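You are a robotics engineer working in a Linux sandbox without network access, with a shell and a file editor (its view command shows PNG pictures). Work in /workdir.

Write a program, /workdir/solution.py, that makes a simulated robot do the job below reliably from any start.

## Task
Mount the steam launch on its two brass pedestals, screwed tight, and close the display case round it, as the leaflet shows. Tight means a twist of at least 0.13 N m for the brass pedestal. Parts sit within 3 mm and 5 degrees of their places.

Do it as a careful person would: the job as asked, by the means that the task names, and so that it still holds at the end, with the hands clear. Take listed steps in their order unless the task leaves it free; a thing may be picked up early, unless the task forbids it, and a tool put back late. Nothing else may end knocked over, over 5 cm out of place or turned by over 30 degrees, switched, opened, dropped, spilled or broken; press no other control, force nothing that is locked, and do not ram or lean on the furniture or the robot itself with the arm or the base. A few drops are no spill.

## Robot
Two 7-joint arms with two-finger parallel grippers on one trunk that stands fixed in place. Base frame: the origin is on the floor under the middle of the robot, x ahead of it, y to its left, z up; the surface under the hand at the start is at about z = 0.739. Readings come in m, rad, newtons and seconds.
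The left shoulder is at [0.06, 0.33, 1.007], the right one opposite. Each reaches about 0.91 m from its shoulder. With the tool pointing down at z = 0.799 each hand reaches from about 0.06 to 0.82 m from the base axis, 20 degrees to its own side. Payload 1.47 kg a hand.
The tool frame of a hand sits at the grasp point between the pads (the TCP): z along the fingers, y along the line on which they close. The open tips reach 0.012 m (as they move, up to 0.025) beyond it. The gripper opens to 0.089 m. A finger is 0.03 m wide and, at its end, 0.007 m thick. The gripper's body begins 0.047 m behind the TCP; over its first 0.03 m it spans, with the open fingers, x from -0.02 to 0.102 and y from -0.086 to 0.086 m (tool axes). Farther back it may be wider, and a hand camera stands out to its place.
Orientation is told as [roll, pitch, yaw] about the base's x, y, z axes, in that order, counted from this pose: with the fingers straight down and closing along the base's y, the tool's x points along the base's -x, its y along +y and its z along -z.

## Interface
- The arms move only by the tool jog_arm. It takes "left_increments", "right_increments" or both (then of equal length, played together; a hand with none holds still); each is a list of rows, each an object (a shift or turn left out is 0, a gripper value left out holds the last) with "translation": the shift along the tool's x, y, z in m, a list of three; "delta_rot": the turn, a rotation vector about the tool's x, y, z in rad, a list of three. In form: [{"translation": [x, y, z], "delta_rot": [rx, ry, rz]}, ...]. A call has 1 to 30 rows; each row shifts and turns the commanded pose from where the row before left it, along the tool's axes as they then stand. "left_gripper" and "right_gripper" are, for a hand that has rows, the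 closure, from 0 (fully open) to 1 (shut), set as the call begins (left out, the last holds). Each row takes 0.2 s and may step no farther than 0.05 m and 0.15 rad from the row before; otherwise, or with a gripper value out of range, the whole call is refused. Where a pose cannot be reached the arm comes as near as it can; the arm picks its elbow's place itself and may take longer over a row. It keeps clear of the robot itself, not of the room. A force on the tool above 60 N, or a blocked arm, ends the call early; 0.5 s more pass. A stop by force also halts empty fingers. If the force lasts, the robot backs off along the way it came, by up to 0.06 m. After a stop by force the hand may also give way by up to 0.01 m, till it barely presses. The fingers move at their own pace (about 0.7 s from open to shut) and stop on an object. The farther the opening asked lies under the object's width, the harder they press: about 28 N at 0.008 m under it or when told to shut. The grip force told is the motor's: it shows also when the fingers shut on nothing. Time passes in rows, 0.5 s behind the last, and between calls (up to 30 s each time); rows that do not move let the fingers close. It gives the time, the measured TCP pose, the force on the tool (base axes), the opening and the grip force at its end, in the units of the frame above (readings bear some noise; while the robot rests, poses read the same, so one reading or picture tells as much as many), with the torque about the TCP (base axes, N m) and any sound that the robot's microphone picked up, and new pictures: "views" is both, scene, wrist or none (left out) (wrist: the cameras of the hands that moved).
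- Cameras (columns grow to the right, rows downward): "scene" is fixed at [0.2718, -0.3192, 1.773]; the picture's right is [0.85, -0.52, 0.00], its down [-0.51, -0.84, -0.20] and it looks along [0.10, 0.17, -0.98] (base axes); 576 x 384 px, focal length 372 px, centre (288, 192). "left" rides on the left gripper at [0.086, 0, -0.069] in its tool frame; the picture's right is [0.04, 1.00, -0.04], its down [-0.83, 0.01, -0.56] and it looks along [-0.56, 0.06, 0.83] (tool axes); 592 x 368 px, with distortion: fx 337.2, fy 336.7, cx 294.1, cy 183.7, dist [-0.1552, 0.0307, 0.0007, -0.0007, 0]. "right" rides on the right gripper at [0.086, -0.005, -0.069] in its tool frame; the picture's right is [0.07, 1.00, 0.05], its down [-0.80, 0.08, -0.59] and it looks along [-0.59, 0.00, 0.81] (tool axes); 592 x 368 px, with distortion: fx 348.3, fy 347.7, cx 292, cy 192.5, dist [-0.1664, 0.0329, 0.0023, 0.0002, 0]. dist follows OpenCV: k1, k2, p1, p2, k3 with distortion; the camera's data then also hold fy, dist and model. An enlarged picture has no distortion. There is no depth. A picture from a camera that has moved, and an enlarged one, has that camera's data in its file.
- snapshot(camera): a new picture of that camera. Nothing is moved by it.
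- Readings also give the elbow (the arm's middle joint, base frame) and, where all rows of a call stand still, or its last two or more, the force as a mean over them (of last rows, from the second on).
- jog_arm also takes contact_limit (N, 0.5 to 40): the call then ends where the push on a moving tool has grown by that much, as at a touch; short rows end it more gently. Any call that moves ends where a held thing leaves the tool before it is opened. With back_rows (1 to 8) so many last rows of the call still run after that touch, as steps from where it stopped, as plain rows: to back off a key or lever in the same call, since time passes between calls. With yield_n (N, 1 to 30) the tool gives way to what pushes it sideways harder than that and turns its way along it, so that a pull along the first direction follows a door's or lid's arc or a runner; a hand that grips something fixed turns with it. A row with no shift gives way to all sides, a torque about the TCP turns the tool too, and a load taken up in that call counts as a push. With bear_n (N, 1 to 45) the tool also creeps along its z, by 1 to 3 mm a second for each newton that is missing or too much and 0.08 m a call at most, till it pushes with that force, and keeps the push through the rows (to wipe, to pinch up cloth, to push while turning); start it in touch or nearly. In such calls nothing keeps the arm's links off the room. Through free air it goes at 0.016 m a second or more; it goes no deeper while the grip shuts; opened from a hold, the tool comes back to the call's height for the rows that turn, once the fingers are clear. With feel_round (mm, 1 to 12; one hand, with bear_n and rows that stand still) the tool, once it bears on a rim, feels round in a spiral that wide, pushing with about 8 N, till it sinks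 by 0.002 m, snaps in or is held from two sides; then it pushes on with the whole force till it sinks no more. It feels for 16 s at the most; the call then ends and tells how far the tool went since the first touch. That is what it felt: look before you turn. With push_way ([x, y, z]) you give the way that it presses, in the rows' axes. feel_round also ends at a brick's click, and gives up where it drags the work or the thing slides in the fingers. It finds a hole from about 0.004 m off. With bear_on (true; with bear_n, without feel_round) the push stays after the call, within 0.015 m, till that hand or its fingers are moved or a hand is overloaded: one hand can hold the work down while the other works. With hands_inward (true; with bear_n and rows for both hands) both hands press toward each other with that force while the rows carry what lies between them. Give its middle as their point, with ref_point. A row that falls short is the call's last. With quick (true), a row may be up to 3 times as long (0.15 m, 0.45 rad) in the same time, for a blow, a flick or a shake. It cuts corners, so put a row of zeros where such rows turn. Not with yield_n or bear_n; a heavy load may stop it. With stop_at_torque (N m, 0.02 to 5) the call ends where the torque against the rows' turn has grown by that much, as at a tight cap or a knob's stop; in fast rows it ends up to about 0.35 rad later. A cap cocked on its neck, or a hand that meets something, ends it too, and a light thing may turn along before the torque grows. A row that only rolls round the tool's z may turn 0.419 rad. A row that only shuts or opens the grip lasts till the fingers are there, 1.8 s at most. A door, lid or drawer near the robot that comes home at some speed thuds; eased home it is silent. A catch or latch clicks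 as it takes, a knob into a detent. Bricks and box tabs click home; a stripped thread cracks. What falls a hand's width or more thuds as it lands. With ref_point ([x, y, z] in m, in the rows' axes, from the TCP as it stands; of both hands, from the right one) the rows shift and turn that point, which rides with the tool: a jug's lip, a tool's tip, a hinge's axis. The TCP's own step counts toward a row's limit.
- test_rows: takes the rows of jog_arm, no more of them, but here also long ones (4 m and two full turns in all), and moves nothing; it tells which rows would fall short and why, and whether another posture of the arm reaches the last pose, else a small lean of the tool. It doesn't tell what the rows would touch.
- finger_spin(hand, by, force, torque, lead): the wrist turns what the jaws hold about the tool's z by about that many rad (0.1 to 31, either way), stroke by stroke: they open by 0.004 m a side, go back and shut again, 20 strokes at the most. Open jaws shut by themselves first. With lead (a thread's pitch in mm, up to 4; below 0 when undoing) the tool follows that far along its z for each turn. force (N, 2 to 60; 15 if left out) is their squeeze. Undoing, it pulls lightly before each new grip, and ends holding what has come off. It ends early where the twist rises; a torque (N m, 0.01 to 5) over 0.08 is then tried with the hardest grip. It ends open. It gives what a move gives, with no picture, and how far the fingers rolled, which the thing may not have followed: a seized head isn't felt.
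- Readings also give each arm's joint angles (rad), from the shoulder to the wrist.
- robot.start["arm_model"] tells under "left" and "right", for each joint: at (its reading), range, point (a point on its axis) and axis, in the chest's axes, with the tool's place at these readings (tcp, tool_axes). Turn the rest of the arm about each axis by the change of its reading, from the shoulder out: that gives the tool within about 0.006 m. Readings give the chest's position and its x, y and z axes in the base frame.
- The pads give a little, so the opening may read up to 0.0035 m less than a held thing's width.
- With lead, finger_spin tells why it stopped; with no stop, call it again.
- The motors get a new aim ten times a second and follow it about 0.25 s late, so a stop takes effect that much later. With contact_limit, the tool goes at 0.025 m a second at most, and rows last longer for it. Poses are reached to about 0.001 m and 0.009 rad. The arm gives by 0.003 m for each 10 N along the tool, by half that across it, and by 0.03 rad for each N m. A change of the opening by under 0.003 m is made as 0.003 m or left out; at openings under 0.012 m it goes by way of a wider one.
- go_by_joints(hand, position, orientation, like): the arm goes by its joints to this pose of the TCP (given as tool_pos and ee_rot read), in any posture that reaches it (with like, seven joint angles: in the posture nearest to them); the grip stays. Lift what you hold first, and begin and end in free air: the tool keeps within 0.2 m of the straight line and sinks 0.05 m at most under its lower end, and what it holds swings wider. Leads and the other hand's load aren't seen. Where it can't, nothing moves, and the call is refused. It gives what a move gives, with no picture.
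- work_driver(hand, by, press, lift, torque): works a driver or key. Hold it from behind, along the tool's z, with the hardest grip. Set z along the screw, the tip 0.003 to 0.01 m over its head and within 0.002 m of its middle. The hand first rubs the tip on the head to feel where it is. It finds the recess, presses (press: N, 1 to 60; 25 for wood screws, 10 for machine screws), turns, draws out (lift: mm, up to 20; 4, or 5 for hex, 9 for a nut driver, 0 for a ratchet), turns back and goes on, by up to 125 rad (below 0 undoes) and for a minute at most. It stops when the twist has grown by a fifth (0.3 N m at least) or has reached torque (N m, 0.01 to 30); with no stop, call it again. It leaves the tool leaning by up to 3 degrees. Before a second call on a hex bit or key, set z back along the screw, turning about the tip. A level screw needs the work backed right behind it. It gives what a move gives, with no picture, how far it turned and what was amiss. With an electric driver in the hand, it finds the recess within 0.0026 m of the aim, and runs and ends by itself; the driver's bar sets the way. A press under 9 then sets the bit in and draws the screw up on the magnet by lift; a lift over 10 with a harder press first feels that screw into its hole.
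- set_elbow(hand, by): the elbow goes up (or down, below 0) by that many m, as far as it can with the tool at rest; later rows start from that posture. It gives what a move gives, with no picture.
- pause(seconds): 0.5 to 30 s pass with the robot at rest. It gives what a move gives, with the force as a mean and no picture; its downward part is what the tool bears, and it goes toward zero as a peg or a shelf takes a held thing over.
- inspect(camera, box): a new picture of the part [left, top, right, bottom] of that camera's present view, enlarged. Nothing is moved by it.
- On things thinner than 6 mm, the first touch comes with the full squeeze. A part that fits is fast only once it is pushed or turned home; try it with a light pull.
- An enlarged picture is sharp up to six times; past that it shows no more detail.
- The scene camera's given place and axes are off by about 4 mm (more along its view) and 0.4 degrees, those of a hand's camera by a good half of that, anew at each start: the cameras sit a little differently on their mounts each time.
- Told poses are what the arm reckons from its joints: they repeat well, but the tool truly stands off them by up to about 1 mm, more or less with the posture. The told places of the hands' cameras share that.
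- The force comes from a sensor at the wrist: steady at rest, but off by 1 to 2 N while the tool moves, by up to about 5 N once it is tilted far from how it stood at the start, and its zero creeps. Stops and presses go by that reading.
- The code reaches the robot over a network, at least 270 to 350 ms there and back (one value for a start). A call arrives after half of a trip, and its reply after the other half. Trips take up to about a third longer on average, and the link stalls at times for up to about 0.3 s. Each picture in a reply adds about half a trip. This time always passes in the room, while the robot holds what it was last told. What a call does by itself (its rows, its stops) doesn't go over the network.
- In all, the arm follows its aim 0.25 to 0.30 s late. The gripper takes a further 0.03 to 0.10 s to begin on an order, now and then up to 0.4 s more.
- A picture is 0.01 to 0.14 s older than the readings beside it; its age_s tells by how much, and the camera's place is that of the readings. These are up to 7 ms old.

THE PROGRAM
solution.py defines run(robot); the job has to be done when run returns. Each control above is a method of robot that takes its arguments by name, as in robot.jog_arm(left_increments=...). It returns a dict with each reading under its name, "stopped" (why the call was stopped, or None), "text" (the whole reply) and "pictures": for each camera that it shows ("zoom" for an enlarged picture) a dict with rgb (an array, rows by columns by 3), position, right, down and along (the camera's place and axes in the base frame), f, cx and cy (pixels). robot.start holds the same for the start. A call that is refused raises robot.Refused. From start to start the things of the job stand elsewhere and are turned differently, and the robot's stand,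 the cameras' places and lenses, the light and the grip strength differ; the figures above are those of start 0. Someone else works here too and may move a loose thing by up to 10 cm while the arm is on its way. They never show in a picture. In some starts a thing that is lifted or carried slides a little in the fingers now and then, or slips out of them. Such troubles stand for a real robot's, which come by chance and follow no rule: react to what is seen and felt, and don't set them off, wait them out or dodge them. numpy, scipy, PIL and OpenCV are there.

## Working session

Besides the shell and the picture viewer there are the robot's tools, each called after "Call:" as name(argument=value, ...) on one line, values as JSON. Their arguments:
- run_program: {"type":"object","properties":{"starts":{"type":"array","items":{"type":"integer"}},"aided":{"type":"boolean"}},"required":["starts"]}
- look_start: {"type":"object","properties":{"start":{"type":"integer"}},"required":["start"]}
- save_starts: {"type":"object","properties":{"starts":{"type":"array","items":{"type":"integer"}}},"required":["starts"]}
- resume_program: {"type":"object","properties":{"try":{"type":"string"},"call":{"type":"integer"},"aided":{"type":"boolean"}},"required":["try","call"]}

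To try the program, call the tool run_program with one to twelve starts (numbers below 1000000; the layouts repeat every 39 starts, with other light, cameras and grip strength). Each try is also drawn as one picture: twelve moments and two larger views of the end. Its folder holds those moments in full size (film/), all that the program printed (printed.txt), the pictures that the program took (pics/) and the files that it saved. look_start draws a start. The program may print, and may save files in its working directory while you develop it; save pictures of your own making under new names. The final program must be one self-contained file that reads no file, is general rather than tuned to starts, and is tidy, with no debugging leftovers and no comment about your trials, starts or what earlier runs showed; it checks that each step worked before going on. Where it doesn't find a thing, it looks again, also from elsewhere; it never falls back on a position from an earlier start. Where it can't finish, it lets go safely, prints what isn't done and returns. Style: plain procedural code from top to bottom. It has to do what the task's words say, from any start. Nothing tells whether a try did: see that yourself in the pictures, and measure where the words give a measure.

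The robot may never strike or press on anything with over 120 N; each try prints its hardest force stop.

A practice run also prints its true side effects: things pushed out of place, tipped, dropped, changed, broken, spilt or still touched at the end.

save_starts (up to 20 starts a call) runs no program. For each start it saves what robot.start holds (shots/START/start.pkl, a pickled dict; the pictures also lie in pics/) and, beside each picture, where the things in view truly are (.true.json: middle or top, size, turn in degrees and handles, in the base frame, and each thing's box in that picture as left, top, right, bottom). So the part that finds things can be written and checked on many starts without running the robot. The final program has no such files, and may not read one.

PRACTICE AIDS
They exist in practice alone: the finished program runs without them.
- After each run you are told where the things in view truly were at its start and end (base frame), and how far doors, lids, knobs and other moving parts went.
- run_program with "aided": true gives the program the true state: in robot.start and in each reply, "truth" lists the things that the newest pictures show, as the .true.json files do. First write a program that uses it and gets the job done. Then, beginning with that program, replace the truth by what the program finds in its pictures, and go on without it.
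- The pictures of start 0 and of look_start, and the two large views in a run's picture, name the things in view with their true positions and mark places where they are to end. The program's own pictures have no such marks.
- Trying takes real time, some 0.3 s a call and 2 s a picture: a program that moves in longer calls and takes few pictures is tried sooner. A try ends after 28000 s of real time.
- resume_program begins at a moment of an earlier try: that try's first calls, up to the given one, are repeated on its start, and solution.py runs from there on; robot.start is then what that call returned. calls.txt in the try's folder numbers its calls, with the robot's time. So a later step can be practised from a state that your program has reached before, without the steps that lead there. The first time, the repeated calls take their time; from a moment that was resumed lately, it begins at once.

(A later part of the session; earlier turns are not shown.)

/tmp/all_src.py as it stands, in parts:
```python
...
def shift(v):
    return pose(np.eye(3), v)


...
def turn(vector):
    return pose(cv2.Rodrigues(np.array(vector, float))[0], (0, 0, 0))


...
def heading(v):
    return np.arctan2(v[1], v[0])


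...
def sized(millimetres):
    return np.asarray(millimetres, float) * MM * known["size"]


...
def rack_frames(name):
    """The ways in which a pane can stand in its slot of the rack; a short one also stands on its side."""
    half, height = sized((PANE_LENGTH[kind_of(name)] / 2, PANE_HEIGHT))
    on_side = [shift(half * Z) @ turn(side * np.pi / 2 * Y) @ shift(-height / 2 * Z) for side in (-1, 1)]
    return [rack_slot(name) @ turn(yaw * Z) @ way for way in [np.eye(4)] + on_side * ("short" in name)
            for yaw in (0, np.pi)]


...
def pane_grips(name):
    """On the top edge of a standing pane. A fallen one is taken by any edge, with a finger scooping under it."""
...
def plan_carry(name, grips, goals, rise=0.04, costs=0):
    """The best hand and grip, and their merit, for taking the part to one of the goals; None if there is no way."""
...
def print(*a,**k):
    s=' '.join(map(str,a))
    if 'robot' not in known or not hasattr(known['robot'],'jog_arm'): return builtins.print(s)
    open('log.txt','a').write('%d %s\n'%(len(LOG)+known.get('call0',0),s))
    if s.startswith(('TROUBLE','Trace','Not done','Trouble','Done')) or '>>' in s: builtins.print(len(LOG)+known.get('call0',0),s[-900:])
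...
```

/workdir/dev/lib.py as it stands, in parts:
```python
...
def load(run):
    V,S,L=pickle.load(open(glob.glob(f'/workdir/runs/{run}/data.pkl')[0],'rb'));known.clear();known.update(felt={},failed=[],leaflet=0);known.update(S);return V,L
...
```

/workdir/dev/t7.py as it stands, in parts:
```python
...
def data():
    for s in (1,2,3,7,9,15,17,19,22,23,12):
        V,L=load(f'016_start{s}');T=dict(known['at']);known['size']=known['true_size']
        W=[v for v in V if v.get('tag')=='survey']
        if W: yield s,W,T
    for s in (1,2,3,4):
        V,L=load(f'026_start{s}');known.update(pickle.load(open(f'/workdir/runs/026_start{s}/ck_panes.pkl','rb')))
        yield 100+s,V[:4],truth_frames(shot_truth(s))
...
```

Call:
resume_program(try="036_start24", call=104, aided=true)

```text
start 24: the program ran to its end; ended at 297 s after 10 calls; force stops 0; side effects: pedestal is still touched; picture: runs/039_start24/film.png
truly, at the start (base frame, m): display case base middle [0.582, -0.105, 0.812], turned -105.0 degrees; model steam launch middle [0.455, 0.006, 0.789], turned -117.0 degrees; display case lid middle [0.49, -0.352, 0.761], turned 177.0 degrees; long pane middle [0.61, 0.191, 0.805], turned -11.0 degrees; short pane middle [0.66, 0.099, 0.805], turned -11.0 degrees; long pane middle [0.603, 0.158, 0.805], turned -11.0 degrees; short pane middle [0.653, 0.066, 0.805], turned -11.0 degrees; brass pedestal middle [0.381, -0.17, 0.757], turned 88.0 degrees; brass pedestal middle [0.433, -0.25, 0.757], turned 13.0 degrees; display case project board middle [0.531, -0.116, 0.75], turned -101.0 degrees
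truly, at the end (base frame, m): display case base middle [0.583, -0.105, 0.812], turned -105.0 degrees; model steam launch middle [0.455, 0.006, 0.789], turned -117.0 degrees; display case lid middle [0.49, -0.352, 0.761], turned 177.0 degrees; long pane middle [0.61, 0.191, 0.805], turned -11.0 degrees; short pane middle [0.66, 0.099, 0.805], turned -11.0 degrees; long pane middle [0.604, 0.158, 0.805], turned -11.0 degrees; short pane middle [0.653, 0.066, 0.805], turned -11.0 degrees; brass pedestal middle [0.572, -0.146, 0.784], turned 96.0 degrees; brass pedestal middle [0.433, -0.25, 0.757], turned 13.0 degrees; display case project board middle [0.531, -0.115, 0.75], turned -101.0 degrees; display case leaflet middle [0.868, -0.173, 0.867], turned -106.0 degrees
0 [0.5711, -0.1465, 0.7968] [-3.5, -1.5, 6.3] [-0.02, 0.06, 0.01] 0.0237
    [('base', [0.583, -0.105, 0.812], -105.0, 0), ('stal', [0.571, -0.146, 0.784], -84.0, 0), ('oard', [0.531, -0.116, 0.75], -101.0, 0)]
3 [0.5712, -0.1463, 0.7967] [-3.5, -1.7, 5.7] [-0.03, 0.03, 0.03] 0.0237
    [('base', [0.583, -0.105, 0.812], -105.0, 0), ('stal', [0.571, -0.146, 0.784], -110.0, 0), ('oard', [0.531, -0.116, 0.75], -101.0, 0)]
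6 [0.5715, -0.1462, 0.7967] [-1.3, -0.3, 5.0] [-0.06, 0.01, 0.03] 0.0237
    [('base', [0.583, -0.105, 0.812], -105.0, 0), ('stal', [0.571, -0.146, 0.784], -136.0, 0), ('oard', [0.531, -0.116, 0.75], -101.0, 0)]
9 [0.5719, -0.1459, 0.7965] [-0.9, -0.3, 4.7] [-0.11, 0.13, 0.03] 0.0237
    [('base', [0.583, -0.105, 0.812], -105.0, 0), ('stal', [0.571, -0.146, 0.784], -161.0, 0), ('oard', [0.531, -0.115, 0.75], -101.0, 0)]
12 [0.5722, -0.146, 0.7965] [-1.7, -0.9, 6.5] [-0.07, 0.13, 0.04] 0.0237
    [('base', [0.583, -0.105, 0.812], -105.0, 0), ('stal', [0.571, -0.146, 0.784], 173.0, 0), ('oard', [0.531, -0.115, 0.75], -101.0, 0)]
15 [0.5724, -0.1462, 0.7964] [-0.8, -1.2, 6.6] [-0.03, 0.21, 0.03] 0.0237
    [('base', [0.583, -0.105, 0.812], -105.0, 0), ('stal', [0.571, -0.146, 0.784], 147.0, 0), ('oard', [0.531, -0.115, 0.75], -101.0, 0)]
18 [0.5723, -0.1464, 0.7964] [-1.3, -0.5, 6.9] [-0.09, 0.15, 0.03] 0.0237
    [('base', [0.583, -0.105, 0.812], -105.0, 0), ('stal', [0.571, -0.146, 0.784], 122.0, 0), ('oard', [0.531, -0.115, 0.75], -101.0, 0)]
21 [0.5722, -0.1467, 0.7964] [-2.9, -1.6, 8.6] [-0.02, 0.11, 0.02] 0.0237
    [('base', [0.583, -0.105, 0.812], -105.0, 0), ('stal', [0.572, -0.146, 0.784], 96.0, 0), ('oard', [0.531, -0.115, 0.75], -101.0, 0)]
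```

```bash
cd /workdir/dev; ./r <<'E'
import os
for d in sorted(glob.glob('/workdir/runs/0[1-3]*')):
    if not os.path.exists(d+'/data.pkl'): continue
    try: V,S,L=pickle.load(open(d+'/data.pkl','rb'))
    except Exception as e: continue
    last=None;out=[]
    for i,(c,x,r) in enumerate(L):
        if 'truth' in r and c in('inspect','snapshot'):
            b=[t for t in r['truth'] if 'project board' in t['name'] and 'centre' in t]
            if b:
                p=np.array(b[0]['centre'])
                if last is not None and np.linalg.norm(p-last[1])>.0015: out.append((last[0],i+1,mm(p-last[1]).tolist()))
                last=(i+1,p)
    if out: print(d[-12:],len(L),out)
    del V,S,L
E
ls ../runs | wc -l; du -sh ../runs; df -h /workdir | tail -1
```

```text
s/026_start1 2361 [(507, 2267, [2.0, -2.0, 0.0])]
s/026_start2 285 [(266, 270, [0.0, 2.0, 0.0])]
s/026_start3 2376 [(92, 2210, [3.0, 4.0, 0.0])]
/036_start24 342 [(104, 142, [-6.0, -17.0, 0.0])]
95
13G	../runs
/dev/vda        252G   15G   67G  19% /
```

```bash
cd /workdir/dev; ./r <<'E'
import os
# first displacement of each thing, per run, before it was gripped
for d in sorted(glob.glob('/workdir/runs/03[0-6]*')):
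    if not os.path.exists(d+'/data.pkl'): continue
    try: V,S,L=pickle.load(open(d+'/data.pkl','rb'))
    except Exception as e: continue
    if S.get('call0'): continue
    last={};out=[]
    grip=next((i for i,(c,x,r) in enumerate(L) if any(r.get(h+'_grasp_force',0)>10 and r.get(h+'_grip_width',0)>.002 for h in HANDS)),len(L))
    for i,(c,x,r) in enumerate(L[:grip]):
        if 'truth' in r and c in('inspect','snapshot'):
            for t in r['truth']:
                if 'centre' not in t: continue
                k=t['name'];p=np.array(t['centre'])
                seen=last.setdefault(k,[])
                dd=min([np.linalg.norm(p-q) for q in seen],default=1)
                if dd>.004:
                    if len(seen)>=(2 if 'pane' in k or 'pedestal' in k else 1): out.append((i+1,k[-8:],int(dd*1000)))
                    seen.append(p)
    print(d[-11:],len(L),grip,out)
    del V,S,L
E
./lg 036_start27 0 45
```

```text
/030_start0 26 26 []
031_start12 474 79 []
031_start18 642 82 [(71, 'pedestal', 75)]
/031_start4 510 82 []
/031_start7 627 76 []
033_start12 465 75 []
033_start18 490 87 []
033_start22 584 69 []
033_start29 646 64 []
/033_start8 78 63 []
034_start22 407 65 []
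034_start25 455 76 []
034_start29 509 68 []
034_start31 367 78 []
034_start33 546 78 []
/034_start8 482 63 []
035_start15 503 73 []
035_start19 321 70 []
035_start21 820 78 []
035_start23 464 82 []
035_start31 480 72 []
/035_start8 448 64 []
036_start19 430 72 []
036_start21 544 79 []
036_start24 342 78 []
036_start27 459 93 []
036_start28 400 65 []
036_start30 489 69 []
8 board [8.41 2.83 46.29] mm [0. 0. 15.] mrad 0.6903225806451613 0.9525830791032641
14 hunt base 0.47 [100. 2. -2.] 1.0
14 rough base 0.7 err [-4.4 -4.9 38.6]
14 hunt lid 0.21 [25. -298. -2.] 1.0
14 rough lid 0.55 err [4.7 21.3 36.6]
14 hunt launch 0.42 [-106. 107. -13.] 0.56
14 rough launch 0.77 err [1.2 -7.6 15.3]
30 calib left 0.66 1.0338 [0.43 0.68 -2.53 -2.8 5.07 -9.55 -1.39] [3.1 -5.68 -20.83] mm [0. 0. 11.9] mrad
30 Trouble: the base has moved
35 board [1.06 14.98 9.13] mm [-0. 0. 1.2] mrad 0.7607476635514019 1.039725770154701
41 hunt base 0.44 [112. -15. -2.] 1.0
41 rough base 0.77 err [1. 1. 1.7]
41 hunt lid 0.22 [31. -329. -2.] 1.0
41 rough lid 0.93 err [-0.5 1.7 -0.3]
41 hunt launch 0.49 [-101. 102. 6.] 0.47
41 rough launch 0.88 err [2.1 -4.3 8.5]
```

```bash
cd /workdir/dev && cat src/40_* src/50_* src/55_*
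```

```text
# ---------------------------------------------------------------- cameras

def as_view(picture, camera):
    view = {"rgb": picture["rgb"], "camera": camera, "told": camera_pose(picture),
            "focal": np.array([picture["f"], picture.get("fy", picture["f"])]),
            "centre": np.array([picture["cx"], picture["cy"]]) - 0.5, "dist": picture.get("dist"),
            "held": {name: known["at"][name] for name, _ in known["held"].values()}}
    if camera in HANDS:
        view.update(tool=view["told"] @ inverse(known["mount"][camera]), width=opening(camera))
    return view


def eye_of(view):
    return view["told"] @ nudge(known["fix"][view["camera"]][:6])


def focal_of(view):
    return view["focal"] * (1 + known["fix"][view["camera"]][6])


def through_lens(view, local):
    """Pixels of points that are given in the camera's frame."""
    flat = local[..., :2] / np.maximum(local[..., 2:], 0.01)
    if view["dist"] is not None:
        k1, k2, p1, p2 = view["dist"][:4]
        x, y = flat[..., 0], flat[..., 1]
        r2 = np.minimum(x * x + y * y, 4)
        radial = 1 + k1 * r2 + k2 * r2 * r2
        flat = np.stack([x * radial + 2 * p1 * x * y + p2 * (r2 + 2 * x * x),
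                         y * radial + p1 * (r2 + 2 * y * y) + 2 * p2 * x * y], -1)
    return np.where(local[..., 2:] > 0.01, flat * focal_of(view) + view["centre"], -1e4)


def project(view, points):
    return through_lens(view, carry(inverse(eye_of(view)), points))


def rays(view, pixels):
    flat = (np.reshape(pixels, (-1, 2)) - view["centre"]) / focal_of(view)
    if view["dist"] is not None:
        flat = cv2.undistortPointsIter(flat[:, None], np.eye(3), np.array(view["dist"], float), None, None,
                                       (cv2.TERM_CRITERIA_COUNT, 30, 0))[:, 0]
    return unit(np.c_[flat, np.ones(len(flat))]) @ eye_of(view)[:3, :3].T


def in_frame(view, pixels, margin=2):
    height, width = view["rgb"].shape[:2]
    return np.all((pixels >= margin) & (pixels <= np.array([width, height]) - 1 - margin), -1)


def sample(image, pixels):
    flat = np.reshape(pixels, (-1, pixels.shape[-2], 2)).astype(np.float32)
    parts = [cv2.remap(image, flat[i:i + 30000], None, cv2.INTER_LINEAR, borderMode=cv2.BORDER_REPLICATE)
             for i in range(0, len(flat), 30000)]
    return np.concatenate(parts).reshape(pixels.shape[:-1] + image.shape[2:])


def behind_fingers(view, points):
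    if "tool" not in view:
        return np.zeros(len(points), bool)
    if "fingers" not in view:
        view["fingers"] = [hull_planes(finger) for finger in finger_corners(view["width"])]
    to_tool = inverse(view["tool"])
    return hidden(carry(to_tool, eye_of(view)[:3, 3]), carry(to_tool, points), view["fingers"])


def foreseen_view(camera):
    """The camera's present view, without a new picture."""
    view = as_view(known["lens"][camera], camera)
    if camera in HANDS:
        view.update(tool=tool_pose(camera), told=tool_pose(camera) @ known["mount"][camera])
    return view


def snapshot(camera):
    return as_view(act("snapshot", camera=camera)["pictures"][camera], camera)


def close_up(camera, points, margin=0.01):
    """An enlarged picture of the points with a margin (m) round them."""
    view = foreseen_view(camera)
    points = np.reshape(points, (-1, 3))
    pixels = project(view, points)
    size = np.array(view["rgb"].shape[1::-1])
    border = margin * view["focal"][0] / np.linalg.norm(points - view["told"][:3, 3], axis=1).min()
    low, high = np.clip(pixels.min(0) - border, 0, size), np.clip(pixels.max(0) + border, 0, size)
    half = np.maximum((high - low) / 2, size / 14)
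    middle = np.clip((low + high) / 2, half, size - half)
    box = [int(round(edge)) for edge in (*(middle - half), *(middle + half))]
    return as_view(act("inspect", camera=camera, box=box)["pictures"]["zoom"], camera)


# ---------------------------------------------------------------- fitting shapes to edges

CAMERA_SPREAD = (0.002, 0.002, 0.005, 0.004, 0.004, 0.004, 0.004)
LOOSE = (0.01, 0.01, 0.01, 0.2, 0.2, 0.2)
LEVEL = (0.01, 0.01, 0.01, 1e-5, 1e-5, 0.2)
SLIDING = (0.01, 0.01, 1e-6, 1e-5, 1e-5, 0.2)
CREEPING = (0.0005, 0.0005, 1e-6, 1e-5, 1e-5, 0.005)


def behind(view, points, shape, frame):
    to_shape = inverse(frame)
    pieces = [piece for solid in shape if solid["paint"] not in ("glass", "window") for piece in solid["pieces"]]
    return hidden(carry(to_shape, eye_of(view)[:3, 3]) / known["size"], carry(to_shape, points) / known["size"], pieces)


def visible_edges(view, shape, frame, others):
    """Points, some pixels apart, on those edges of the shape that the view shows, and the edges' directions."""
    edges = np.concatenate([solid["edges"] for solid in shape])
    clear = np.concatenate([np.full(len(solid["edges"]), solid["paint"] == "glass") for solid in shape])
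    eye = carry(inverse(frame), eye_of(view)[:3, 3]) / known["size"]
    sight = eye - edges[:, :2].mean(1)
    facing = np.einsum("nk,nfk->nf", sight, edges[:, 2:]) > 0
    sharp = np.sum(edges[:, 2] * edges[:, 3], 1) < 0.75
    shown = (facing[:, 0] != facing[:, 1]) | (facing[:, 0] & sharp) | clear
    spans = edges[:, 1] - edges[:, 0]
    lengths = view["focal"][0] * np.linalg.norm(np.cross(spans, unit(sight)), axis=1) / np.linalg.norm(sight, axis=1)
    ends = np.cumsum(lengths * shown)
    marks = np.arange(2.0, ends[-1], 5.0)
    which = np.searchsorted(ends, marks)
    shares = 1 - (ends[which] - marks) / lengths[which]
    points = edges[which, 0] + shares[:, None] * spans[which]
    keep = np.flatnonzero(in_frame(view, project(view, place(frame, points)), 4))
    spots = place(frame, points[keep])
    covered = behind_fingers(view, spots)
    for other_shape, other_frame in [(shape, frame), *others]:
        covered |= behind(view, spots, other_shape, other_frame)
    keep = keep[~covered]
    return points[keep], unit(spans[which[keep]]), which[keep], shares[keep]


def edge_marks(view, shape, frame, others, reach):
    """For points on the shape's edges, the steps in colour that lie across them within reach (m)."""
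    points, directions, which, shares = visible_edges(view, shape, frame, others)
    if len(points) < 3:
        return None
    spots = place(frame, points)
    pixels = project(view, spots)
    tangents = unit(project(view, place(frame, points + 0.2 * MM * directions)) - pixels)
    normals = tangents[:, ::-1] * (1, -1)
    grain = np.linalg.norm(spots - eye_of(view)[:3, 3], axis=1) / view["focal"][0]
    half = int(np.clip(reach / np.median(grain), 3, 70)) + 3
    offsets = np.arange(-half, half + 1.0)
    image = view["rgb"].astype(np.float32)
    across = pixels[:, None] + offsets[:, None] * normals[:, None]
    profile = np.mean([sample(image, across + k * tangents[:, None]) for k in (-2.4, -1.2, 0, 1.2, 2.4)], 0)
    slope = np.linalg.norm(ndimage.gaussian_filter1d(profile, 0.9, axis=1, order=1), axis=2)
    strength = slope / (ndimage.gaussian_filter1d(profile.mean(2), 2, axis=1) + 40)
    left, middle, right = slope[:, :-2], slope[:, 1:-1], slope[:, 2:]
    peaks = (middle > left) & (middle >= right)
    finer = np.where(peaks, 0.5 * (left - right) / np.minimum(left - 2 * middle + right, -1e-6), 0)
    weights = peaks * np.clip((strength[:, 1:-1] - 0.012) / 0.06, 0, 1)
    best = np.argsort(-weights, 1)[:, :8]
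    return {"view": view, "points": points, "pixels": pixels, "normals": normals, "grain": grain,
            "which": which, "shares": shares,
            "at": np.take_along_axis(offsets[1:-1] + finer, best, 1), "weights": np.take_along_axis(weights, best, 1)}


def pull_of_edges(marks, offsets, blur):
    """Where the near steps in colour pull each point (pixels), and how surely."""
    width = np.maximum(blur / marks["grain"], 0.7)[:, None]
    near = marks["weights"] * np.exp(-0.5 * ((marks["at"] - offsets[:, None]) / width) ** 2)
    total = near.sum(1)
    return (near * marks["at"]).sum(1) / np.maximum(total, 1e-9), total / (total + 0.25)


def fit(name, frame, views, doubt, freedom, resize=0.0, cameras=()):
    """Lay a part's shape on the edges in the views, from a frame that is up to doubt (m) off.

    freedom tells how far it may shift along and turn about its own axes, resize how far the parts' size may change.
    The cameras named are corrected too. Gives the frame and the share of its edges that were seen.
    """
    shape = shape_of(name)
    middle = corners_of(name)[:, 2].max() / 2 * Z
    spread = np.r_[freedom, CAMERA_SPREAD * len(cameras), [resize] * bool(resize)]
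    values = np.concatenate([np.zeros(6), *(known["fix"][camera] for camera in cameras), [0] * bool(resize)])
    size = known["size"]

    def adopt(trial):
        known["fix"].update({camera: trial[6 + 7 * i:13 + 7 * i] for i, camera in enumerate(cameras)})
        known["size"] = size + trial[-1] * bool(resize)
        return frame @ shift(middle) @ nudge(trial[:6]) @ shift(-middle)

    def offsets(trial):
        moved = adopt(trial)
        return np.concatenate([np.sum((project(m["view"], place(moved, m["points"])) - m["pixels"]) * m["normals"], 1)
                               for m in found])

    support = 0.0
    for blur in np.geomspace(doubt, 0.15 * MM, int(np.log2(doubt / MM) + 5)):
        found = [edge_marks(view, shape, adopt(values), things_but(name, view=view), 3 * blur) for view in views]
        found = [marks for marks in found if marks]
        if not found:
            return frame, 0.0
        marks = {key: np.concatenate([m[key] for m in found]) for key in ("grain", "at", "weights")}
        now = offsets(values)
        slopes = np.transpose([offsets(values + step) - now for step in 1e-6 * np.eye(len(values))]) / 1e-6
        for _ in range(12):
            wanted, sure = pull_of_edges(marks, now, blur)
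            weights = sure / np.maximum(2 * blur / marks["grain"], 1.5) ** 2
            change = np.linalg.solve(slopes.T @ (slopes * weights[:, None]) + np.diag(spread ** -2),
                                     slopes.T @ (weights * (wanted - now)) - values * spread ** -2)
            values, now = values + change, now + slopes @ change
        support = np.mean(sure > 0.25)
    return adopt(values), support




# ---------------------------------------------------------------- finding glass by its outline

HEADINGS = 18


def unexplained(view, name):
    """How much each pixel counts: not at all on the fingers or on other things' edges, and less beyond the board."""
    marked = np.zeros(view["rgb"].shape[:2], np.uint8)
    for shape, frame in things_but(name, view=view):
        points, directions = visible_edges(view, shape, frame, [])[:2]
        dashes = project(view, place(frame, np.stack([points - 0.004 * directions, points + 0.004 * directions], 1)))
        cv2.polylines(marked, dashes.round().astype(np.int32), False, 1, 4)
    rim = np.linspace([(-170, y, 0) for y in range(-400, 401, 40)], [(200, y, 0) for y in range(-400, 401, 40)], 10)
    over_board = cover(view, spot(known["at"]["board"], rim.reshape(-1, 3)))
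    return np.float32(unobstructed(view) * (marked == 0) * (0.4 + 0.6 * over_board))


def edge_map(view):
    """For each heading and pixel, how much a straight edge stands out there from noise and grain: -0.5 to 1."""
    if "edges" not in view:
        image = np.log(view["rgb"].astype(np.float32) + 20) @ np.float32([(1, 1, 0), (1, -1, 1), (1, 0, -1)])
        y, x = np.mgrid[-12:13, -12:13]
        layers = []
        for angle in np.arange(HEADINGS) * np.pi / HEADINGS:
            along, across = x * np.cos(angle) + y * np.sin(angle), y * np.cos(angle) - x * np.sin(angle)
            energy = cv2.filter2D(image, -1, across * np.exp(-0.5 * ((along / 5) ** 2 + across ** 2))) ** 2
            energy = cv2.GaussianBlur(energy, (0, 0), 1.1)
            around = cv2.GaussianBlur(np.log(energy + 0.3 * np.median(energy[::4, ::4], (0, 1)) + 1e-9), (0, 0), 7)
            layers.append(np.clip(np.log(np.sum(energy / np.exp(around), 2) / 3.2 + 1e-9), -0.5, 1))
        view["edges"] = np.float32(layers)
    return view["edges"]


def edge_scores(lines, views, maps, count):
    """How well each straight line, given by its two ends, lies along edges in the views."""
    total = 0
    for view, edges in zip(views, maps):
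        first, last = np.moveaxis(carry(inverse(eye_of(view)), lines), -2, 0)
        pixels = through_lens(view, np.linspace(first, last, count + 1, dtype=np.float32))
        layer = np.rint(heading(np.diff(pixels, axis=0).T) * HEADINGS / np.pi).astype(int) % HEADINGS
        column, row = np.rint((pixels[1:] + pixels[:-1]).T / 2).astype(int)
        total += edges.ravel()[np.ravel_multi_index((layer, row, column), edges.shape, "clip")].T
    return total.mean(0) / len(views)


def straight_edges(view, edges):
    """Pairs of rays to the ends of the longest straight edges."""
    ends, lengths = [np.zeros((2, 2))], [0]
    for layer, angle in zip(edges, np.arange(HEADINGS) * np.pi / HEADINGS):
        for outline in cv2.findContours(np.uint8(layer > 0.3), cv2.RETR_LIST, cv2.CHAIN_APPROX_NONE)[0]:
            if len(outline) > 36:
                direction, middle = cv2.fitLine(outline, cv2.DIST_HUBER, 0, 0.01, 0.01).reshape(2, 2)
                along = (outline[:, 0] - middle) @ direction
                if abs(direction @ level(angle)[:2]) > np.cos(0.7 * np.pi / HEADINGS):
                    ends.append(middle + np.outer((along.min() + 3, along.max() - 3), direction))
                    lengths.append(np.ptp(along) * sample(layer, np.linspace(*ends[-1], 9)).mean())
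    return rays(view, np.array(ends)[np.argsort(lengths)[-150:]]).reshape(-1, 2, 3)


def within_search(lines, near):
    local = lines - (*near[:2], known["at"]["board"][2, 3])
    return np.all((np.linalg.norm(local, axis=-1) < 0.27) & (local[..., 2] > -0.016), -1)


def nearness(points, near):
    return 1 / (1 + (np.linalg.norm((points - near)[..., :2], axis=-1) / 0.16) ** 4)


def lines_in_space(views, maps, near):
    """Where the straight edges of any two views meet over the table: the lines' ends."""
    sights = [(eye_of(view)[:3, 3], straight_edges(view, edges)) for view, edges in zip(views, maps)]
    lines = []
    for (eye, ends), (other_eye, other_ends) in permutations(sights, 2):
        normals = unit(np.cross(other_ends[:, 0], other_ends[:, 1]))
        depths = (normals @ (other_eye - eye)) / (ends @ normals.T + 1e-9)
        points = eye + np.einsum("nem,nek->nmek", depths, ends)
        spans = other_ends[:, 1] - other_ends[:, 0]
        along = np.einsum("nmek,mk->nme", unit(points - other_eye), spans) / (np.sum(spans ** 2, 1)[:, None] + 1e-12)
        lines.append(points[(along.max(2) > -0.3) & (along.min(2) < 0.3)])
    lines = np.concatenate(lines)
    return lines[within_search(lines, near)]


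def pane_outlines(name, frames):
    half, height = sized((PANE_LENGTH[kind_of(name)] / 2, PANE_HEIGHT))
    ring = np.array([(-half, 0, 0, 1), (half, 0, 0, 1), (half, 0, height, 1), (-half, 0, height, 1)])
    return np.einsum("...ij,sej->...sei", frames, np.stack([ring, np.roll(ring, -1, 0)], 1))[..., :3]


def panes_along(name, lines):
    """For each line, a frame by chance in which one of the pane's edges lies along it."""
    along = unit(lines[:, 1] - lines[:, 0])
    inward = unit(np.cross(along, CHANCE.normal(size=along.shape)))
    is_side = CHANCE.random((len(lines), 1)) < 0.4
    sides = sized((PANE_LENGTH[kind_of(name)], PANE_HEIGHT))
    length, breadth = np.where(is_side, sides[::-1], sides).T[..., None]
    play = np.abs(length - np.linalg.norm(lines[:, 1] - lines[:, 0], axis=1, keepdims=True))
    middle = lines.mean(1) + along * play * CHANCE.uniform(-0.5, 0.5, play.shape) + inward * breadth / 2
    x, z = np.where(is_side, inward, along), np.where(is_side, along, inward)
    return pose(np.stack([x, np.cross(z, x), z], 2), middle - z * sides[1] / 2)


def flipped(frame):
    return frame @ turn_about(sized(PANE_HEIGHT / 2) * Z, np.pi * X)


def settle_outlines(name, frames, views, maps, near):
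    """Shake groups of frames into the few in which the pane's outline lies best on the edges."""
    half, middle = sized(PANE_LENGTH[kind_of(name)] / 2), shift(sized(PANE_HEIGHT / 2) * Z)
    stride = 0.004 / np.array([1, 1, 1, 0.06, half, half])
    for count, kept, brood in ((5, 300, 40), (5, 150, 60), (6, 80, 60), (8, 50, 60), (10, 30, 60), (12, 20, 60),
                               (16, 12, 60), (20, 4, 1)):
        outlines = pane_outlines(name, frames)
        scores = np.mean(edge_scores(outlines, views, maps, count) + within_search(outlines, near) - 1, -1)
        scores *= nearness((frames @ middle)[..., :3, 3], near)
        best = frames[np.arange(len(frames)), scores.argmax(1)][np.argsort(-scores.max(1))]
        marks = np.c_[(best @ middle)[:, :3, 3], 0.03 * np.abs(best[:, :3, 0])]
        best = best[~np.tril(cdist(marks, marks) < 0.005, -1).any(1)][:kept]
        steps = CHANCE.normal(size=(len(best), brood, 6)) * stride * np.linspace(0, 1, brood)[:, None]
        frames, stride = best[:, None] @ middle @ nudge(steps) @ inverse(middle), 0.8 * stride
    return [frame if frame[2, 2] > 0 else flipped(frame) for frame in best]


def hunt_pane(name, views, home, near=None):
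    """The pane's likeliest frame about its home frame, or in any attitude near a point; and its share of edges seen."""
    maps = [edge_map(view) * unexplained(view, name) for view in views]
    spread = (0.008, 0.006, 0.003, 0.05, 0.01, 10 / PANE_LENGTH[kind_of(name)])
    frames = settle_outlines(name, home @ nudge(CHANCE.normal(size=(60, 100, 6)) * spread), views, maps, home[:3, 3])
    if near is not None and len(lines := lines_in_space(views, maps, near)):
        lengths = np.minimum(np.linalg.norm(lines[:, 1] - lines[:, 0], axis=1), 0.07)
        scores = edge_scores(lines, views, maps, 12) * lengths ** 0.4 * nearness(lines.mean(1), near)
        seeds = panes_along(name, np.repeat(lines[np.argsort(-scores)[:300]], 200, 0))
        frames += settle_outlines(name, seeds.reshape(-1, 40, 4, 4), views, maps, near)
    fits = [fit(name, frame, views, 0.0015, LOOSE) for frame in (home, *frames)]
    known["scores"] = [(round(float(s), 2), round(float(edge_scores(pane_outlines(name, f), views, maps, 20).mean()), 2)) for f, s in fits]  # DEV
    return max(fits, key=lambda found: found[1] + edge_scores(pane_outlines(name, found[0]), views, maps, 20).mean())
```

```bash
cd /workdir/dev && grep -h "^[0-9]* board\|calib" ../runs/03[3-6]*/log.txt | sed 's/  */ /g' | awk '{print}' | cut -c1-100 | grep board
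```

```text
8 board [ 1.41 0.41 -1.02] mm [0. 0. 4.1] mrad 0.8830897703549061 1.0246480618151799
9 board [-0.03 -1.13 7.71] mm [-0. 0. 8.2] mrad 0.8083700440528634 1.033017561802565
7 board [ 4.72 13.84 5.96] mm [ 0. 0. -17.4] mrad 0.8608870967741935 0.9906941008054635
8 board [-1.35 -3.56 -8.15] mm [-0. 0. 12.6] mrad 0.6333333333333333 1.00239968850373
6 board [ 4.93 7.98 10.34] mm [ 0. -0. -22.6] mrad 0.8440545808966862 0.9725226859432518
7 board [ 4.41 13.68 5.95] mm [ 0. 0. -13.9] mrad 0.8873239436619719 0.9907284804495989
9 board [4.55 6.53 0.98] mm [ 0. -0. -0.1] mrad 0.7284991568296796 1.0118483644182223
8 board [ -4.42 -0.6 -11.66] mm [-0. -0. -6.] mrad 0.675564681724846 1.0081205393876926
8 board [2.11 6.34 4.42] mm [-0. 0. 11.8] mrad 0.9301470588235294 1.0202586294344613
8 board [ 0.3 -2.2 -0.81] mm [-0. -0. -4.9] mrad 0.8952536824877251 1.0235123920913958
6 board [ 5.33 8.93 10.44] mm [ 0. -0. -27.] mrad 0.837573385518591 0.972659349442277
8 board [ 5.21 3.22 -1.76] mm [ 0. -0. -11.3] mrad 0.7743589743589744 0.9910033936724392
8 board [8.94 3.02 1.84] mm [0. 0. 5.] mrad 0.72265625 1.0052401377024287
7 board [ -0.35 -4.79 -10.37] mm [ 0. -0. -1.8] mrad 0.8089668615984406 1.033674317643224
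7 board [-1.69 1.91 -1.34] mm [ 0. 0. -19.3] mrad 0.9415204678362573 0.9890951090035376
8 board [2.43 6.17 4.22] mm [-0. 0. 12.5] mrad 0.9340659340659341 1.0205170782121908
6 board [ 4.92 9.27 10.39] mm [ 0. -0. -28.] mrad 0.8434442270058709 0.9727766187990987
8 board [ 0.03 12.42 2.84] mm [ 0. 0. -28.] mrad 0.8255813953488372 1.0682949776796127
7 board [ -1.7 -4.66 -10.89] mm [ 0. 0. -0.9] mrad 0.8362573099415205 1.0349442856890614
8 board [ 2.81 -4.36 -2.73] mm [ -0. 0. -17.9] mrad 0.9064039408866995 0.9998155671488163
8 board [ 8.41 2.83 46.29] mm [ 0. 0. 15.] mrad 0.6903225806451613 0.9525830791032641
35 board [ 1.06 14.98 9.13] mm [-0. 0. 1.2] mrad 0.7607476635514019 1.039725770154701
7 board [-1.34 12.11 -3.29] mm [ -0. 0. -19.8] mrad 0.9045936395759717 1.016099195170916
7 board [4.02 8.15 2.96] mm [ 0. 0. -6.1] mrad 0.8968253968253969 1.0471033686878808
```

```bash
cd /workdir/dev && ./lg 036_start19 300 430 | head -70; ls ../runs/036_start19/*.pkl
```

```text
300 [300] >> head pan, tilt: [-0.044, 0.974]
301 [301] >> head pan, tilt: [-0.044, 0.974]
302 measure short pane 1 left 0.68 err [145.4 -140.2 -59. ] 0.971
303 [303] >> head pan, tilt: [-0.044, 0.974]
305 [305] >> head pan, tilt: [-0.044, 0.974]
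307 [307] >> head pan, tilt: [-0.044, 0.974]
309 [309] >> head pan, tilt: [-0.044, 0.974]
310 [310] >> head pan, tilt: [-0.044, 0.974]
311 slot [-0.3 0.06 -0.11 -0.08]
311 slot [-0.19 0.01 -0.08 0. ]
311 search [(0.31, -0.05), (0.29, -0.1), (0.37, 0.13), (0.41, 0.16), (0.41, 0.19), (0.56, 0.54), (0.57, 0.52), (0.56, 0.53), (0.56, 0.57)] err [142.7 
312 [312] >> head pan, tilt: [-0.044, 0.974]
314 [314] >> head pan, tilt: [-0.044, 0.974]
315 measure short pane 1 left 0.47 err [144.1 -196.1 -27.9] -0.001
316 [316] >> head pan, tilt: [-0.044, 0.974]
318 [318] >> head pan, tilt: [-0.044, 0.974]
320 [320] >> head pan, tilt: [-0.044, 0.974]
322 [322] >> head pan, tilt: [-0.044, 0.974]
323 slot [-0.25 -0.02 -0.06 -0.11]
323 slot [-0.12 0. -0.08 0.1 ]
323 search [(0.32, -0.02), (0.41, -0.02), (0.32, -0.02), (0.38, -0.01), (0.4, 0.03), (0.43, 0.04), (0.47, -0.04), (0.45, -0.06), (0.36, 0.18)] err [11
324 [324] >> head pan, tilt: [-0.044, 0.974]
326 [326] >> head pan, tilt: [-0.044, 0.974]
327 measure short pane 1 left 0.3 err [-44.7 -151.8 121.9] 0.681
327 Trouble: the short pane 1 is not to be found
328 [328] >> head pan, tilt: [-0.044, 0.974]
330 [330] >> head pan, tilt: [-0.044, 0.974]
332 [332] >> head pan, tilt: [-0.044, 0.974]
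333 [333] >> head pan, tilt: [-0.044, 0.974]
335 [335] >> head pan, tilt: [-0.044, 0.974]
336 slot [-0.31 -0.05 -0.08 -0.07]
336 slot [-0.2 0. -0.05 0. ]
336 search [(0.31, -0.09), (0.31, -0.04), (0.25, 0.06), (0.34, 0.03), (0.29, 0.04), (0.51, 0.21), (0.56, 0.03), (0.53, 0.13), (0.55, 0.09)] err [95.5 
337 [337] >> head pan, tilt: [-0.044, 0.974]
339 [339] >> head pan, tilt: [-0.044, 0.974]
340 measure short pane 1 left 0.41 err [102.7 -104.6 70.3] 0.984
341 [341] >> head pan, tilt: [-0.044, 0.974]
343 [343] >> head pan, tilt: [-0.044, 0.974]
345 [345] >> head pan, tilt: [-0.044, 0.974]
346 [346] >> head pan, tilt: [-0.044, 0.974]
348 [348] >> head pan, tilt: [-0.044, 0.974]
349 slot [-0.29 0. 0.08 0.03]
349 slot [-0.07 0. -0.02 0. ]
349 search [(0.23, 0.05), (0.26, -0.13), (0.24, -0.01), (0.28, -0.04), (0.32, 0.03), (0.49, 0.36), (0.5, 0.32), (0.53, 0.41), (0.56, 0.4)] err [151. -
350 [350] >> head pan, tilt: [-0.044, 0.974]
352 [352] >> head pan, tilt: [-0.044, 0.974]
353 measure short pane 1 left 0.44 err [157.8 -127.2 -26.7] -0.006
354 [354] >> head pan, tilt: [-0.044, 0.974]
356 [356] >> head pan, tilt: [-0.044, 0.974]
357 [357] >> head pan, tilt: [-0.044, 0.974]
359 [359] >> head pan, tilt: [-0.044, 0.974]
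361 [361] >> head pan, tilt: [-0.044, 0.974]
362 slot [-0.32 -0.09 -0.1 0.16]
362 slot [-0.2 0.03 -0.02 0.01]
362 search [(0.23, 0.01), (0.3, 0.15), (0.32, 0.07), (0.32, 0.08), (0.3, 0.05), (0.67, 0.4), (0.39, -0.0), (0.48, 0.08), (0.42, 0.04)] err [0.1 -0.9 3
363 [363] >> head pan, tilt: [-0.044, 0.974]
365 [365] >> head pan, tilt: [-0.044, 0.974]
366 measure short pane 1 left 0.79 err [0. -0.3 -1.1] 0.037
366 plan short pane 1 []
366 plan short pane 1 []
366 plan short pane 2 [('left', -2.0, 0.0), ('right', -2.4, 0.4)]
367 [367] >> head pan, tilt: [-0.044, 0.974]
369 [369] >> head pan, tilt: [-0.044, 0.974]
370 measure short pane 2 left 0.92 err [-0.1 0.3 1. ] 1.0
370 plan short pane 2 [('left', -2.0, 0.0), ('right', -2.45, 0.4)]
371 [371] >> head pan, tilt: [-0.044, 0.974]
372 [372] >> head pan, tilt: [-0.044, 0.974]
373 glance short pane 2 [0.86] [0. -0.1 0. ] mm [0. 0. -0.] mrad err [-0.1 0.2 1. ]
374 [374] >> head pan, tilt: [-0.044, 0.974]
375 [375] >> head pan, tilt: [-0.044, 0.974]
../runs/036_start19/ck_end.pkl
../runs/036_start19/ck_launch.pkl
../runs/036_start19/ck_p1.pkl
../runs/036_start19/ck_p2.pkl
../runs/036_start19/ck_peds.pkl
../runs/036_start19/ck_s2.pkl
../runs/036_start19/ck_secure.pkl
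../runs/036_start19/ck_survey.pkl
../runs/036_start19/ck_t287.pkl
../runs/036_start19/ck_t327.pkl
../runs/036_start19/ck_t402.pkl
../runs/036_start19/ck_t406.pkl
../runs/036_start19/ck_t410.pkl
../runs/036_start19/ck_t414.pkl
../runs/036_start19/ck_t418.pkl
../runs/036_start19/ck_t422.pkl
../runs/036_start19/ck_t426.pkl
../runs/036_start19/ck_t430.pkl
../runs/036_start19/data.pkl
```

View /workdir/runs/036_start19/film.png

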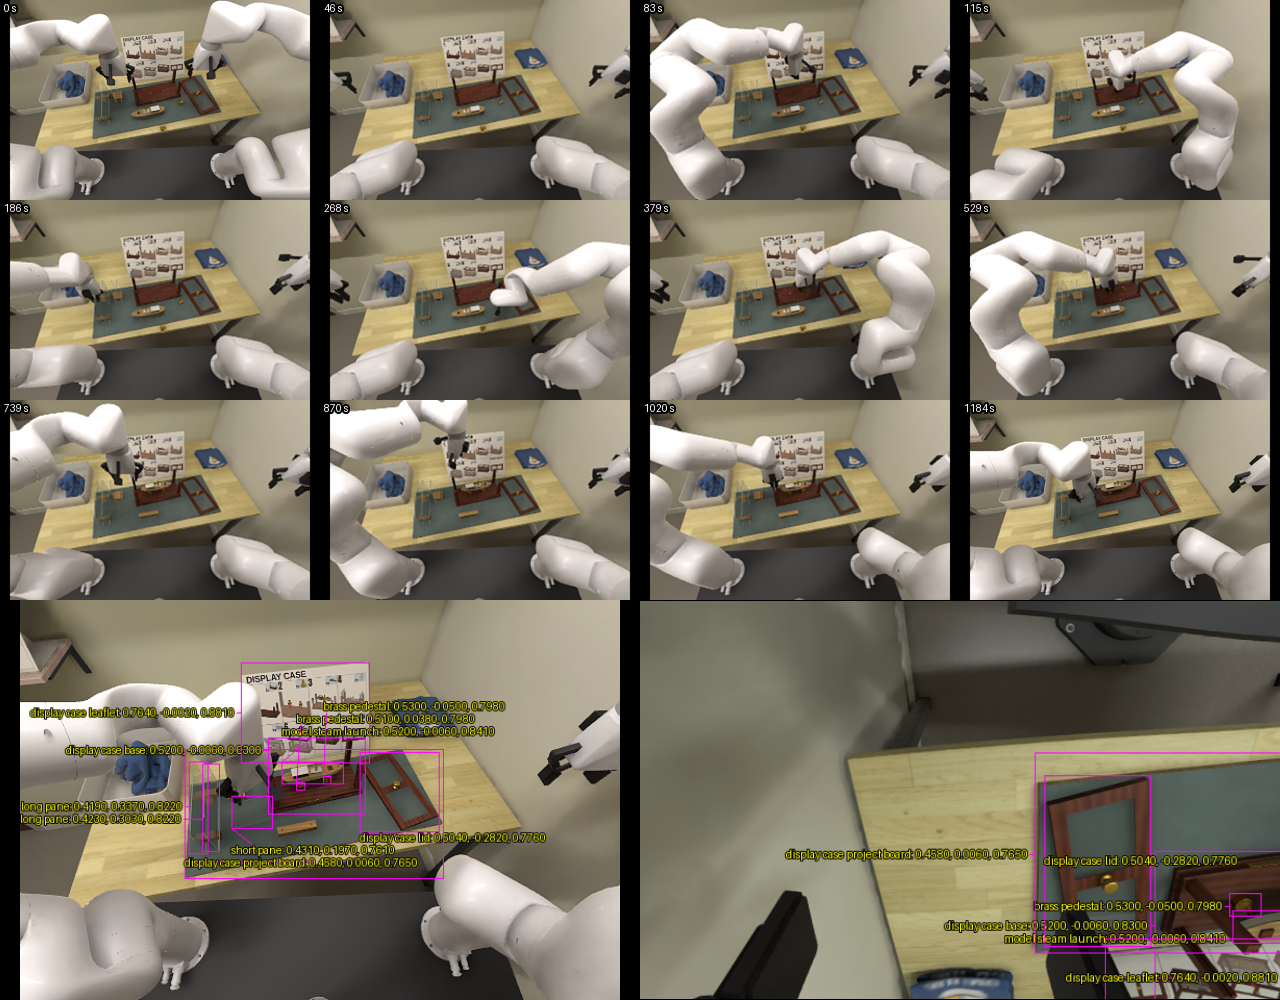

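```bash
cd /workdir/dev && cat src/45_* | sed -n 75,139p; ./r <<'E'
import time,builtins
def print(*a,**k):
    if not str(a[0]).startswith('   plan'): builtins.print(*a,**k)
for run,tag in (('036_start19','t402'),('036_start24','launch'),('036_start28','launch'),('036_start30','launch'),('036_start21','launch')):
    known.clear();ck(run,tag);n='short pane 1';B=known['at']['board']
    print(run,B[:3,3],heading(B[:3,0]),known['size'])
    for y in (150,185,220):
        row=[]
        for yaw in np.arange(4)*np.pi/4:
            known['at'][n]=B@shift(sized((-148,y,1.5)))@turn(yaw*Z)@turn(X*np.pi/2)@shift(-sized(PANE_HEIGHT/2)*Z)
            t=time.time();p=plan_carry(n,pane_grips(n),rack_frames(n))
            row.append(p and (p[0][0],round(p[2],1),round(p[1]['cost'],1),mm(p[1]['wedge'])))
        print(y,str(row).replace('np.float64',''),round(time.time()-t,1))
E
```

```text
    return cv2.dilate(mask, np.ones((7, 7), np.uint8)) > 0


def unobstructed(view):
    shown = np.pad(np.ones(np.subtract(view["rgb"].shape[:2], 2), bool), 1)
    for finger in finger_corners(view["width"]):
        shown &= ~cover(view, carry(view["tool"], finger))
    return shown


def evidence(view, name):
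    """For each paint of the thing, a map of how much the pixels speak for it, the other things allowed for."""
    tint, shown = tints(view), unobstructed(view)
    usual = picture_density(tint) if name == "launch" else np.sqrt(0.3 * picture_density(tint))
    for shape, frame in things_but(name, view=view):
        for solid in shape:
            if solid["paint"] in PAINTS and solid["paint"] != "felt":
                lines = place(frame, np.linspace(solid["edges"][:, 0], solid["edges"][:, 1], 4))
                covered = cover(view, lines.reshape(-1, 3))
                usual[covered] += 2 * paint_density(tint[covered], solid["paint"])
    odds = {paint: paint_density(tint, paint) / usual for paint in sorted(set(SKINS[kind_of(name)][2]) & set(PAINTS))}
    return {paint: np.float32(shown * np.log((9 + 36 * ratio) / (15 + ratio))) for paint, ratio in odds.items()}


def colour_scores(name, frames, views, maps, count=900):
    """How well the pictures' colours agree with the thing standing in each of the frames."""
    points, normals, paints = (part[:count] for part in SKINS[kind_of(name)])
    total = np.zeros(len(frames))
    for view, paint_maps in zip(views, maps):
        seen = np.float32(inverse(eye_of(view)) @ frames)
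        axes = seen[:, :3, :3].transpose(0, 2, 1)
        for paint, paint_map in paint_maps.items():
            if np.any(paints == paint):
                local = np.float32(points[paints == paint] * known["size"]) @ axes + seen[:, None, :3, 3]
                facing = -np.sum(np.float32(normals[paints == paint]) @ axes * local, 2) / np.linalg.norm(local, axis=2)
                total += np.sum(np.maximum(facing, 0) * sample(paint_map, through_lens(view, local)), 1)
    return total / len(points) / len(views)


def resting(name, rotations, points):
    """Frames with these rotations, the thing's middle over the points and its lowest corner at their height."""
    corners = corners_of(name)
    frames = pose(rotations, points - rotations @ ((corners.min(0) + corners.max(0)) / 2))
    frames[:, 2, 3] = points[:, 2] - (rotations[:, 2] @ corners[ConvexHull(corners).vertices].T).min(1)
    return frames


def hunt(name, views, ground, low, high, tries=30000):
    """The frame that fits the colours best, between low and high x, y, height, yaw, pitch and roll on the ground."""
    maps = [evidence(view, name) for view in views]
    length = np.ptp(corners_of(name), axis=0).max()
    stride = np.array([0.1 * length + 0.002, 0.1 * length + 0.002, 0.008, 0.2 + 0.008 / length, 0.12, 0.3])
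    values = CHANCE.uniform(low, high, (tries, 1, 6))
    for count, kept, brood in ((60, 1500, 1), (200, 240, 12), (200, 100, 25), (200, 50, 40), (300, 24, 50),
                               (300, 12, 60), (500, 6, 70), (500, 4, 80), (500, 2, 100), (900, 1, 100), (900, 1, 1)):
        rows = values.reshape(-1, 6)
        frames = ground @ resting(name, Rotation.from_euler("ZYX", rows[:, 3:]).as_matrix(), rows[:, :3])
        scores = colour_scores(name, frames, views, maps, count).reshape(values.shape[:2])
        best = values[np.arange(len(values)), scores.argmax(1)][np.argsort(-scores.max(1))[:kept]]
        steps = CHANCE.normal(size=(len(best), brood, 6)) * stride * np.linspace(0, 1, brood)[:, None]
        values, stride = np.clip(best[:, None] + steps, low, high), 0.8 * stride
    known["score"] = scores.max()  # DEV
    return frames[scores.argmax()]


036_start19 [0.4573 0.0073 0.7599] 0.18228906809522613 1.0547954350437039
150 [('l', (-4.8), (3.9), (10.8)), ('l', (-5.0), (4.1), (10.8)), ('l', (-4.8), (3.7), (10.8)), ('l', (-4.4), (3.5), (10.8))] 2.2
185 [('l', (-4.8), (3.9), (10.8)), ('l', (-5.0), (4.1), (10.8)), ('l', (-5.0), (4.1), (10.8)), ('l', (-4.4), (3.5), (10.8))] 2.1
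220 [('l', (-4.8), (3.9), (10.8)), ('l', (-5.0), (4.1), (10.8)), ('l', (-5.0), (4.1), (10.8)), ('l', (-4.4), (3.5), (10.8))] 2.1
036_start24 [ 0.5313 -0.116   0.7453] -0.19528725998411386 0.9995813590719788
150 [('l', (-4.8), (3.9), (10.8)), ('r', (-6.0), (4.4), (15.6)), ('r', (-5.6), (3.9), (10.8)), ('l', (-4.5), (3.5), (10.8))] 2.0
185 [('l', (-4.8), (3.9), (10.8)), None, ('r', (-5.6), (3.9), (10.8)), ('l', (-4.5), (3.5), (10.8))] 2.1
220 [('l', (-4.8), (3.9), (10.8)), None, ('r', (-5.6), (3.9), (10.8)), ('l', (-4.5), (3.5), (10.8))] 2.0
036_start28 [0.4992 0.1638 0.7539] 0.2160753712675047 1.0079967574577346
150 [('l', (-4.8), (3.9), (10.8)), None, None, ('l', (-4.5), (3.5), (10.8))] 1.9
185 [('l', (-4.8), (3.9), (10.8)), None, None, ('l', (-4.7), (3.5), (10.8))] 1.9
220 [('l', (-4.8), (3.9), (10.8)), None, None, ('l', (-5.2), (3.7), (10.8))] 1.9
036_start30 [0.5305 0.0665 0.7593] 0.1706332415986133 1.0363924357296792
150 [('l', (-4.8), (3.9), (10.8)), None, ('l', (-5.5), (4.0), (10.8)), ('l', (-4.4), (3.5), (10.8))] 2.0
185 [('l', (-4.8), (3.9), (10.8)), None, ('l', (-6.6), (4.0), (10.8)), ('l', (-4.4), (3.5), (10.8))] 2.0
220 [('l', (-4.8), (3.9), (10.8)), None, None, ('l', (-4.4), (3.5), (10.8))] 2.0
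036_start21 [ 0.5248 -0.0568  0.7477] -0.20285996617514732 1.0296857633704277
150 [('l', (-4.8), (3.9), (10.8)), None, ('r', (-6.2), (4.4), (15.6)), ('l', (-4.4), (3.5), (10.8))] 2.1
185 [('l', (-4.8), (3.9), (10.8)), ('l', (-6.4), (4.4), (15.6)), None, ('l', (-4.4), (3.5), (10.8))] 1.9
220 [('l', (-4.8), (3.9), (10.8)), ('l', (-5.4), (4.4), (15.6)), None, ('l', (-4.4), (3.5), (10.8))] 2.0
```

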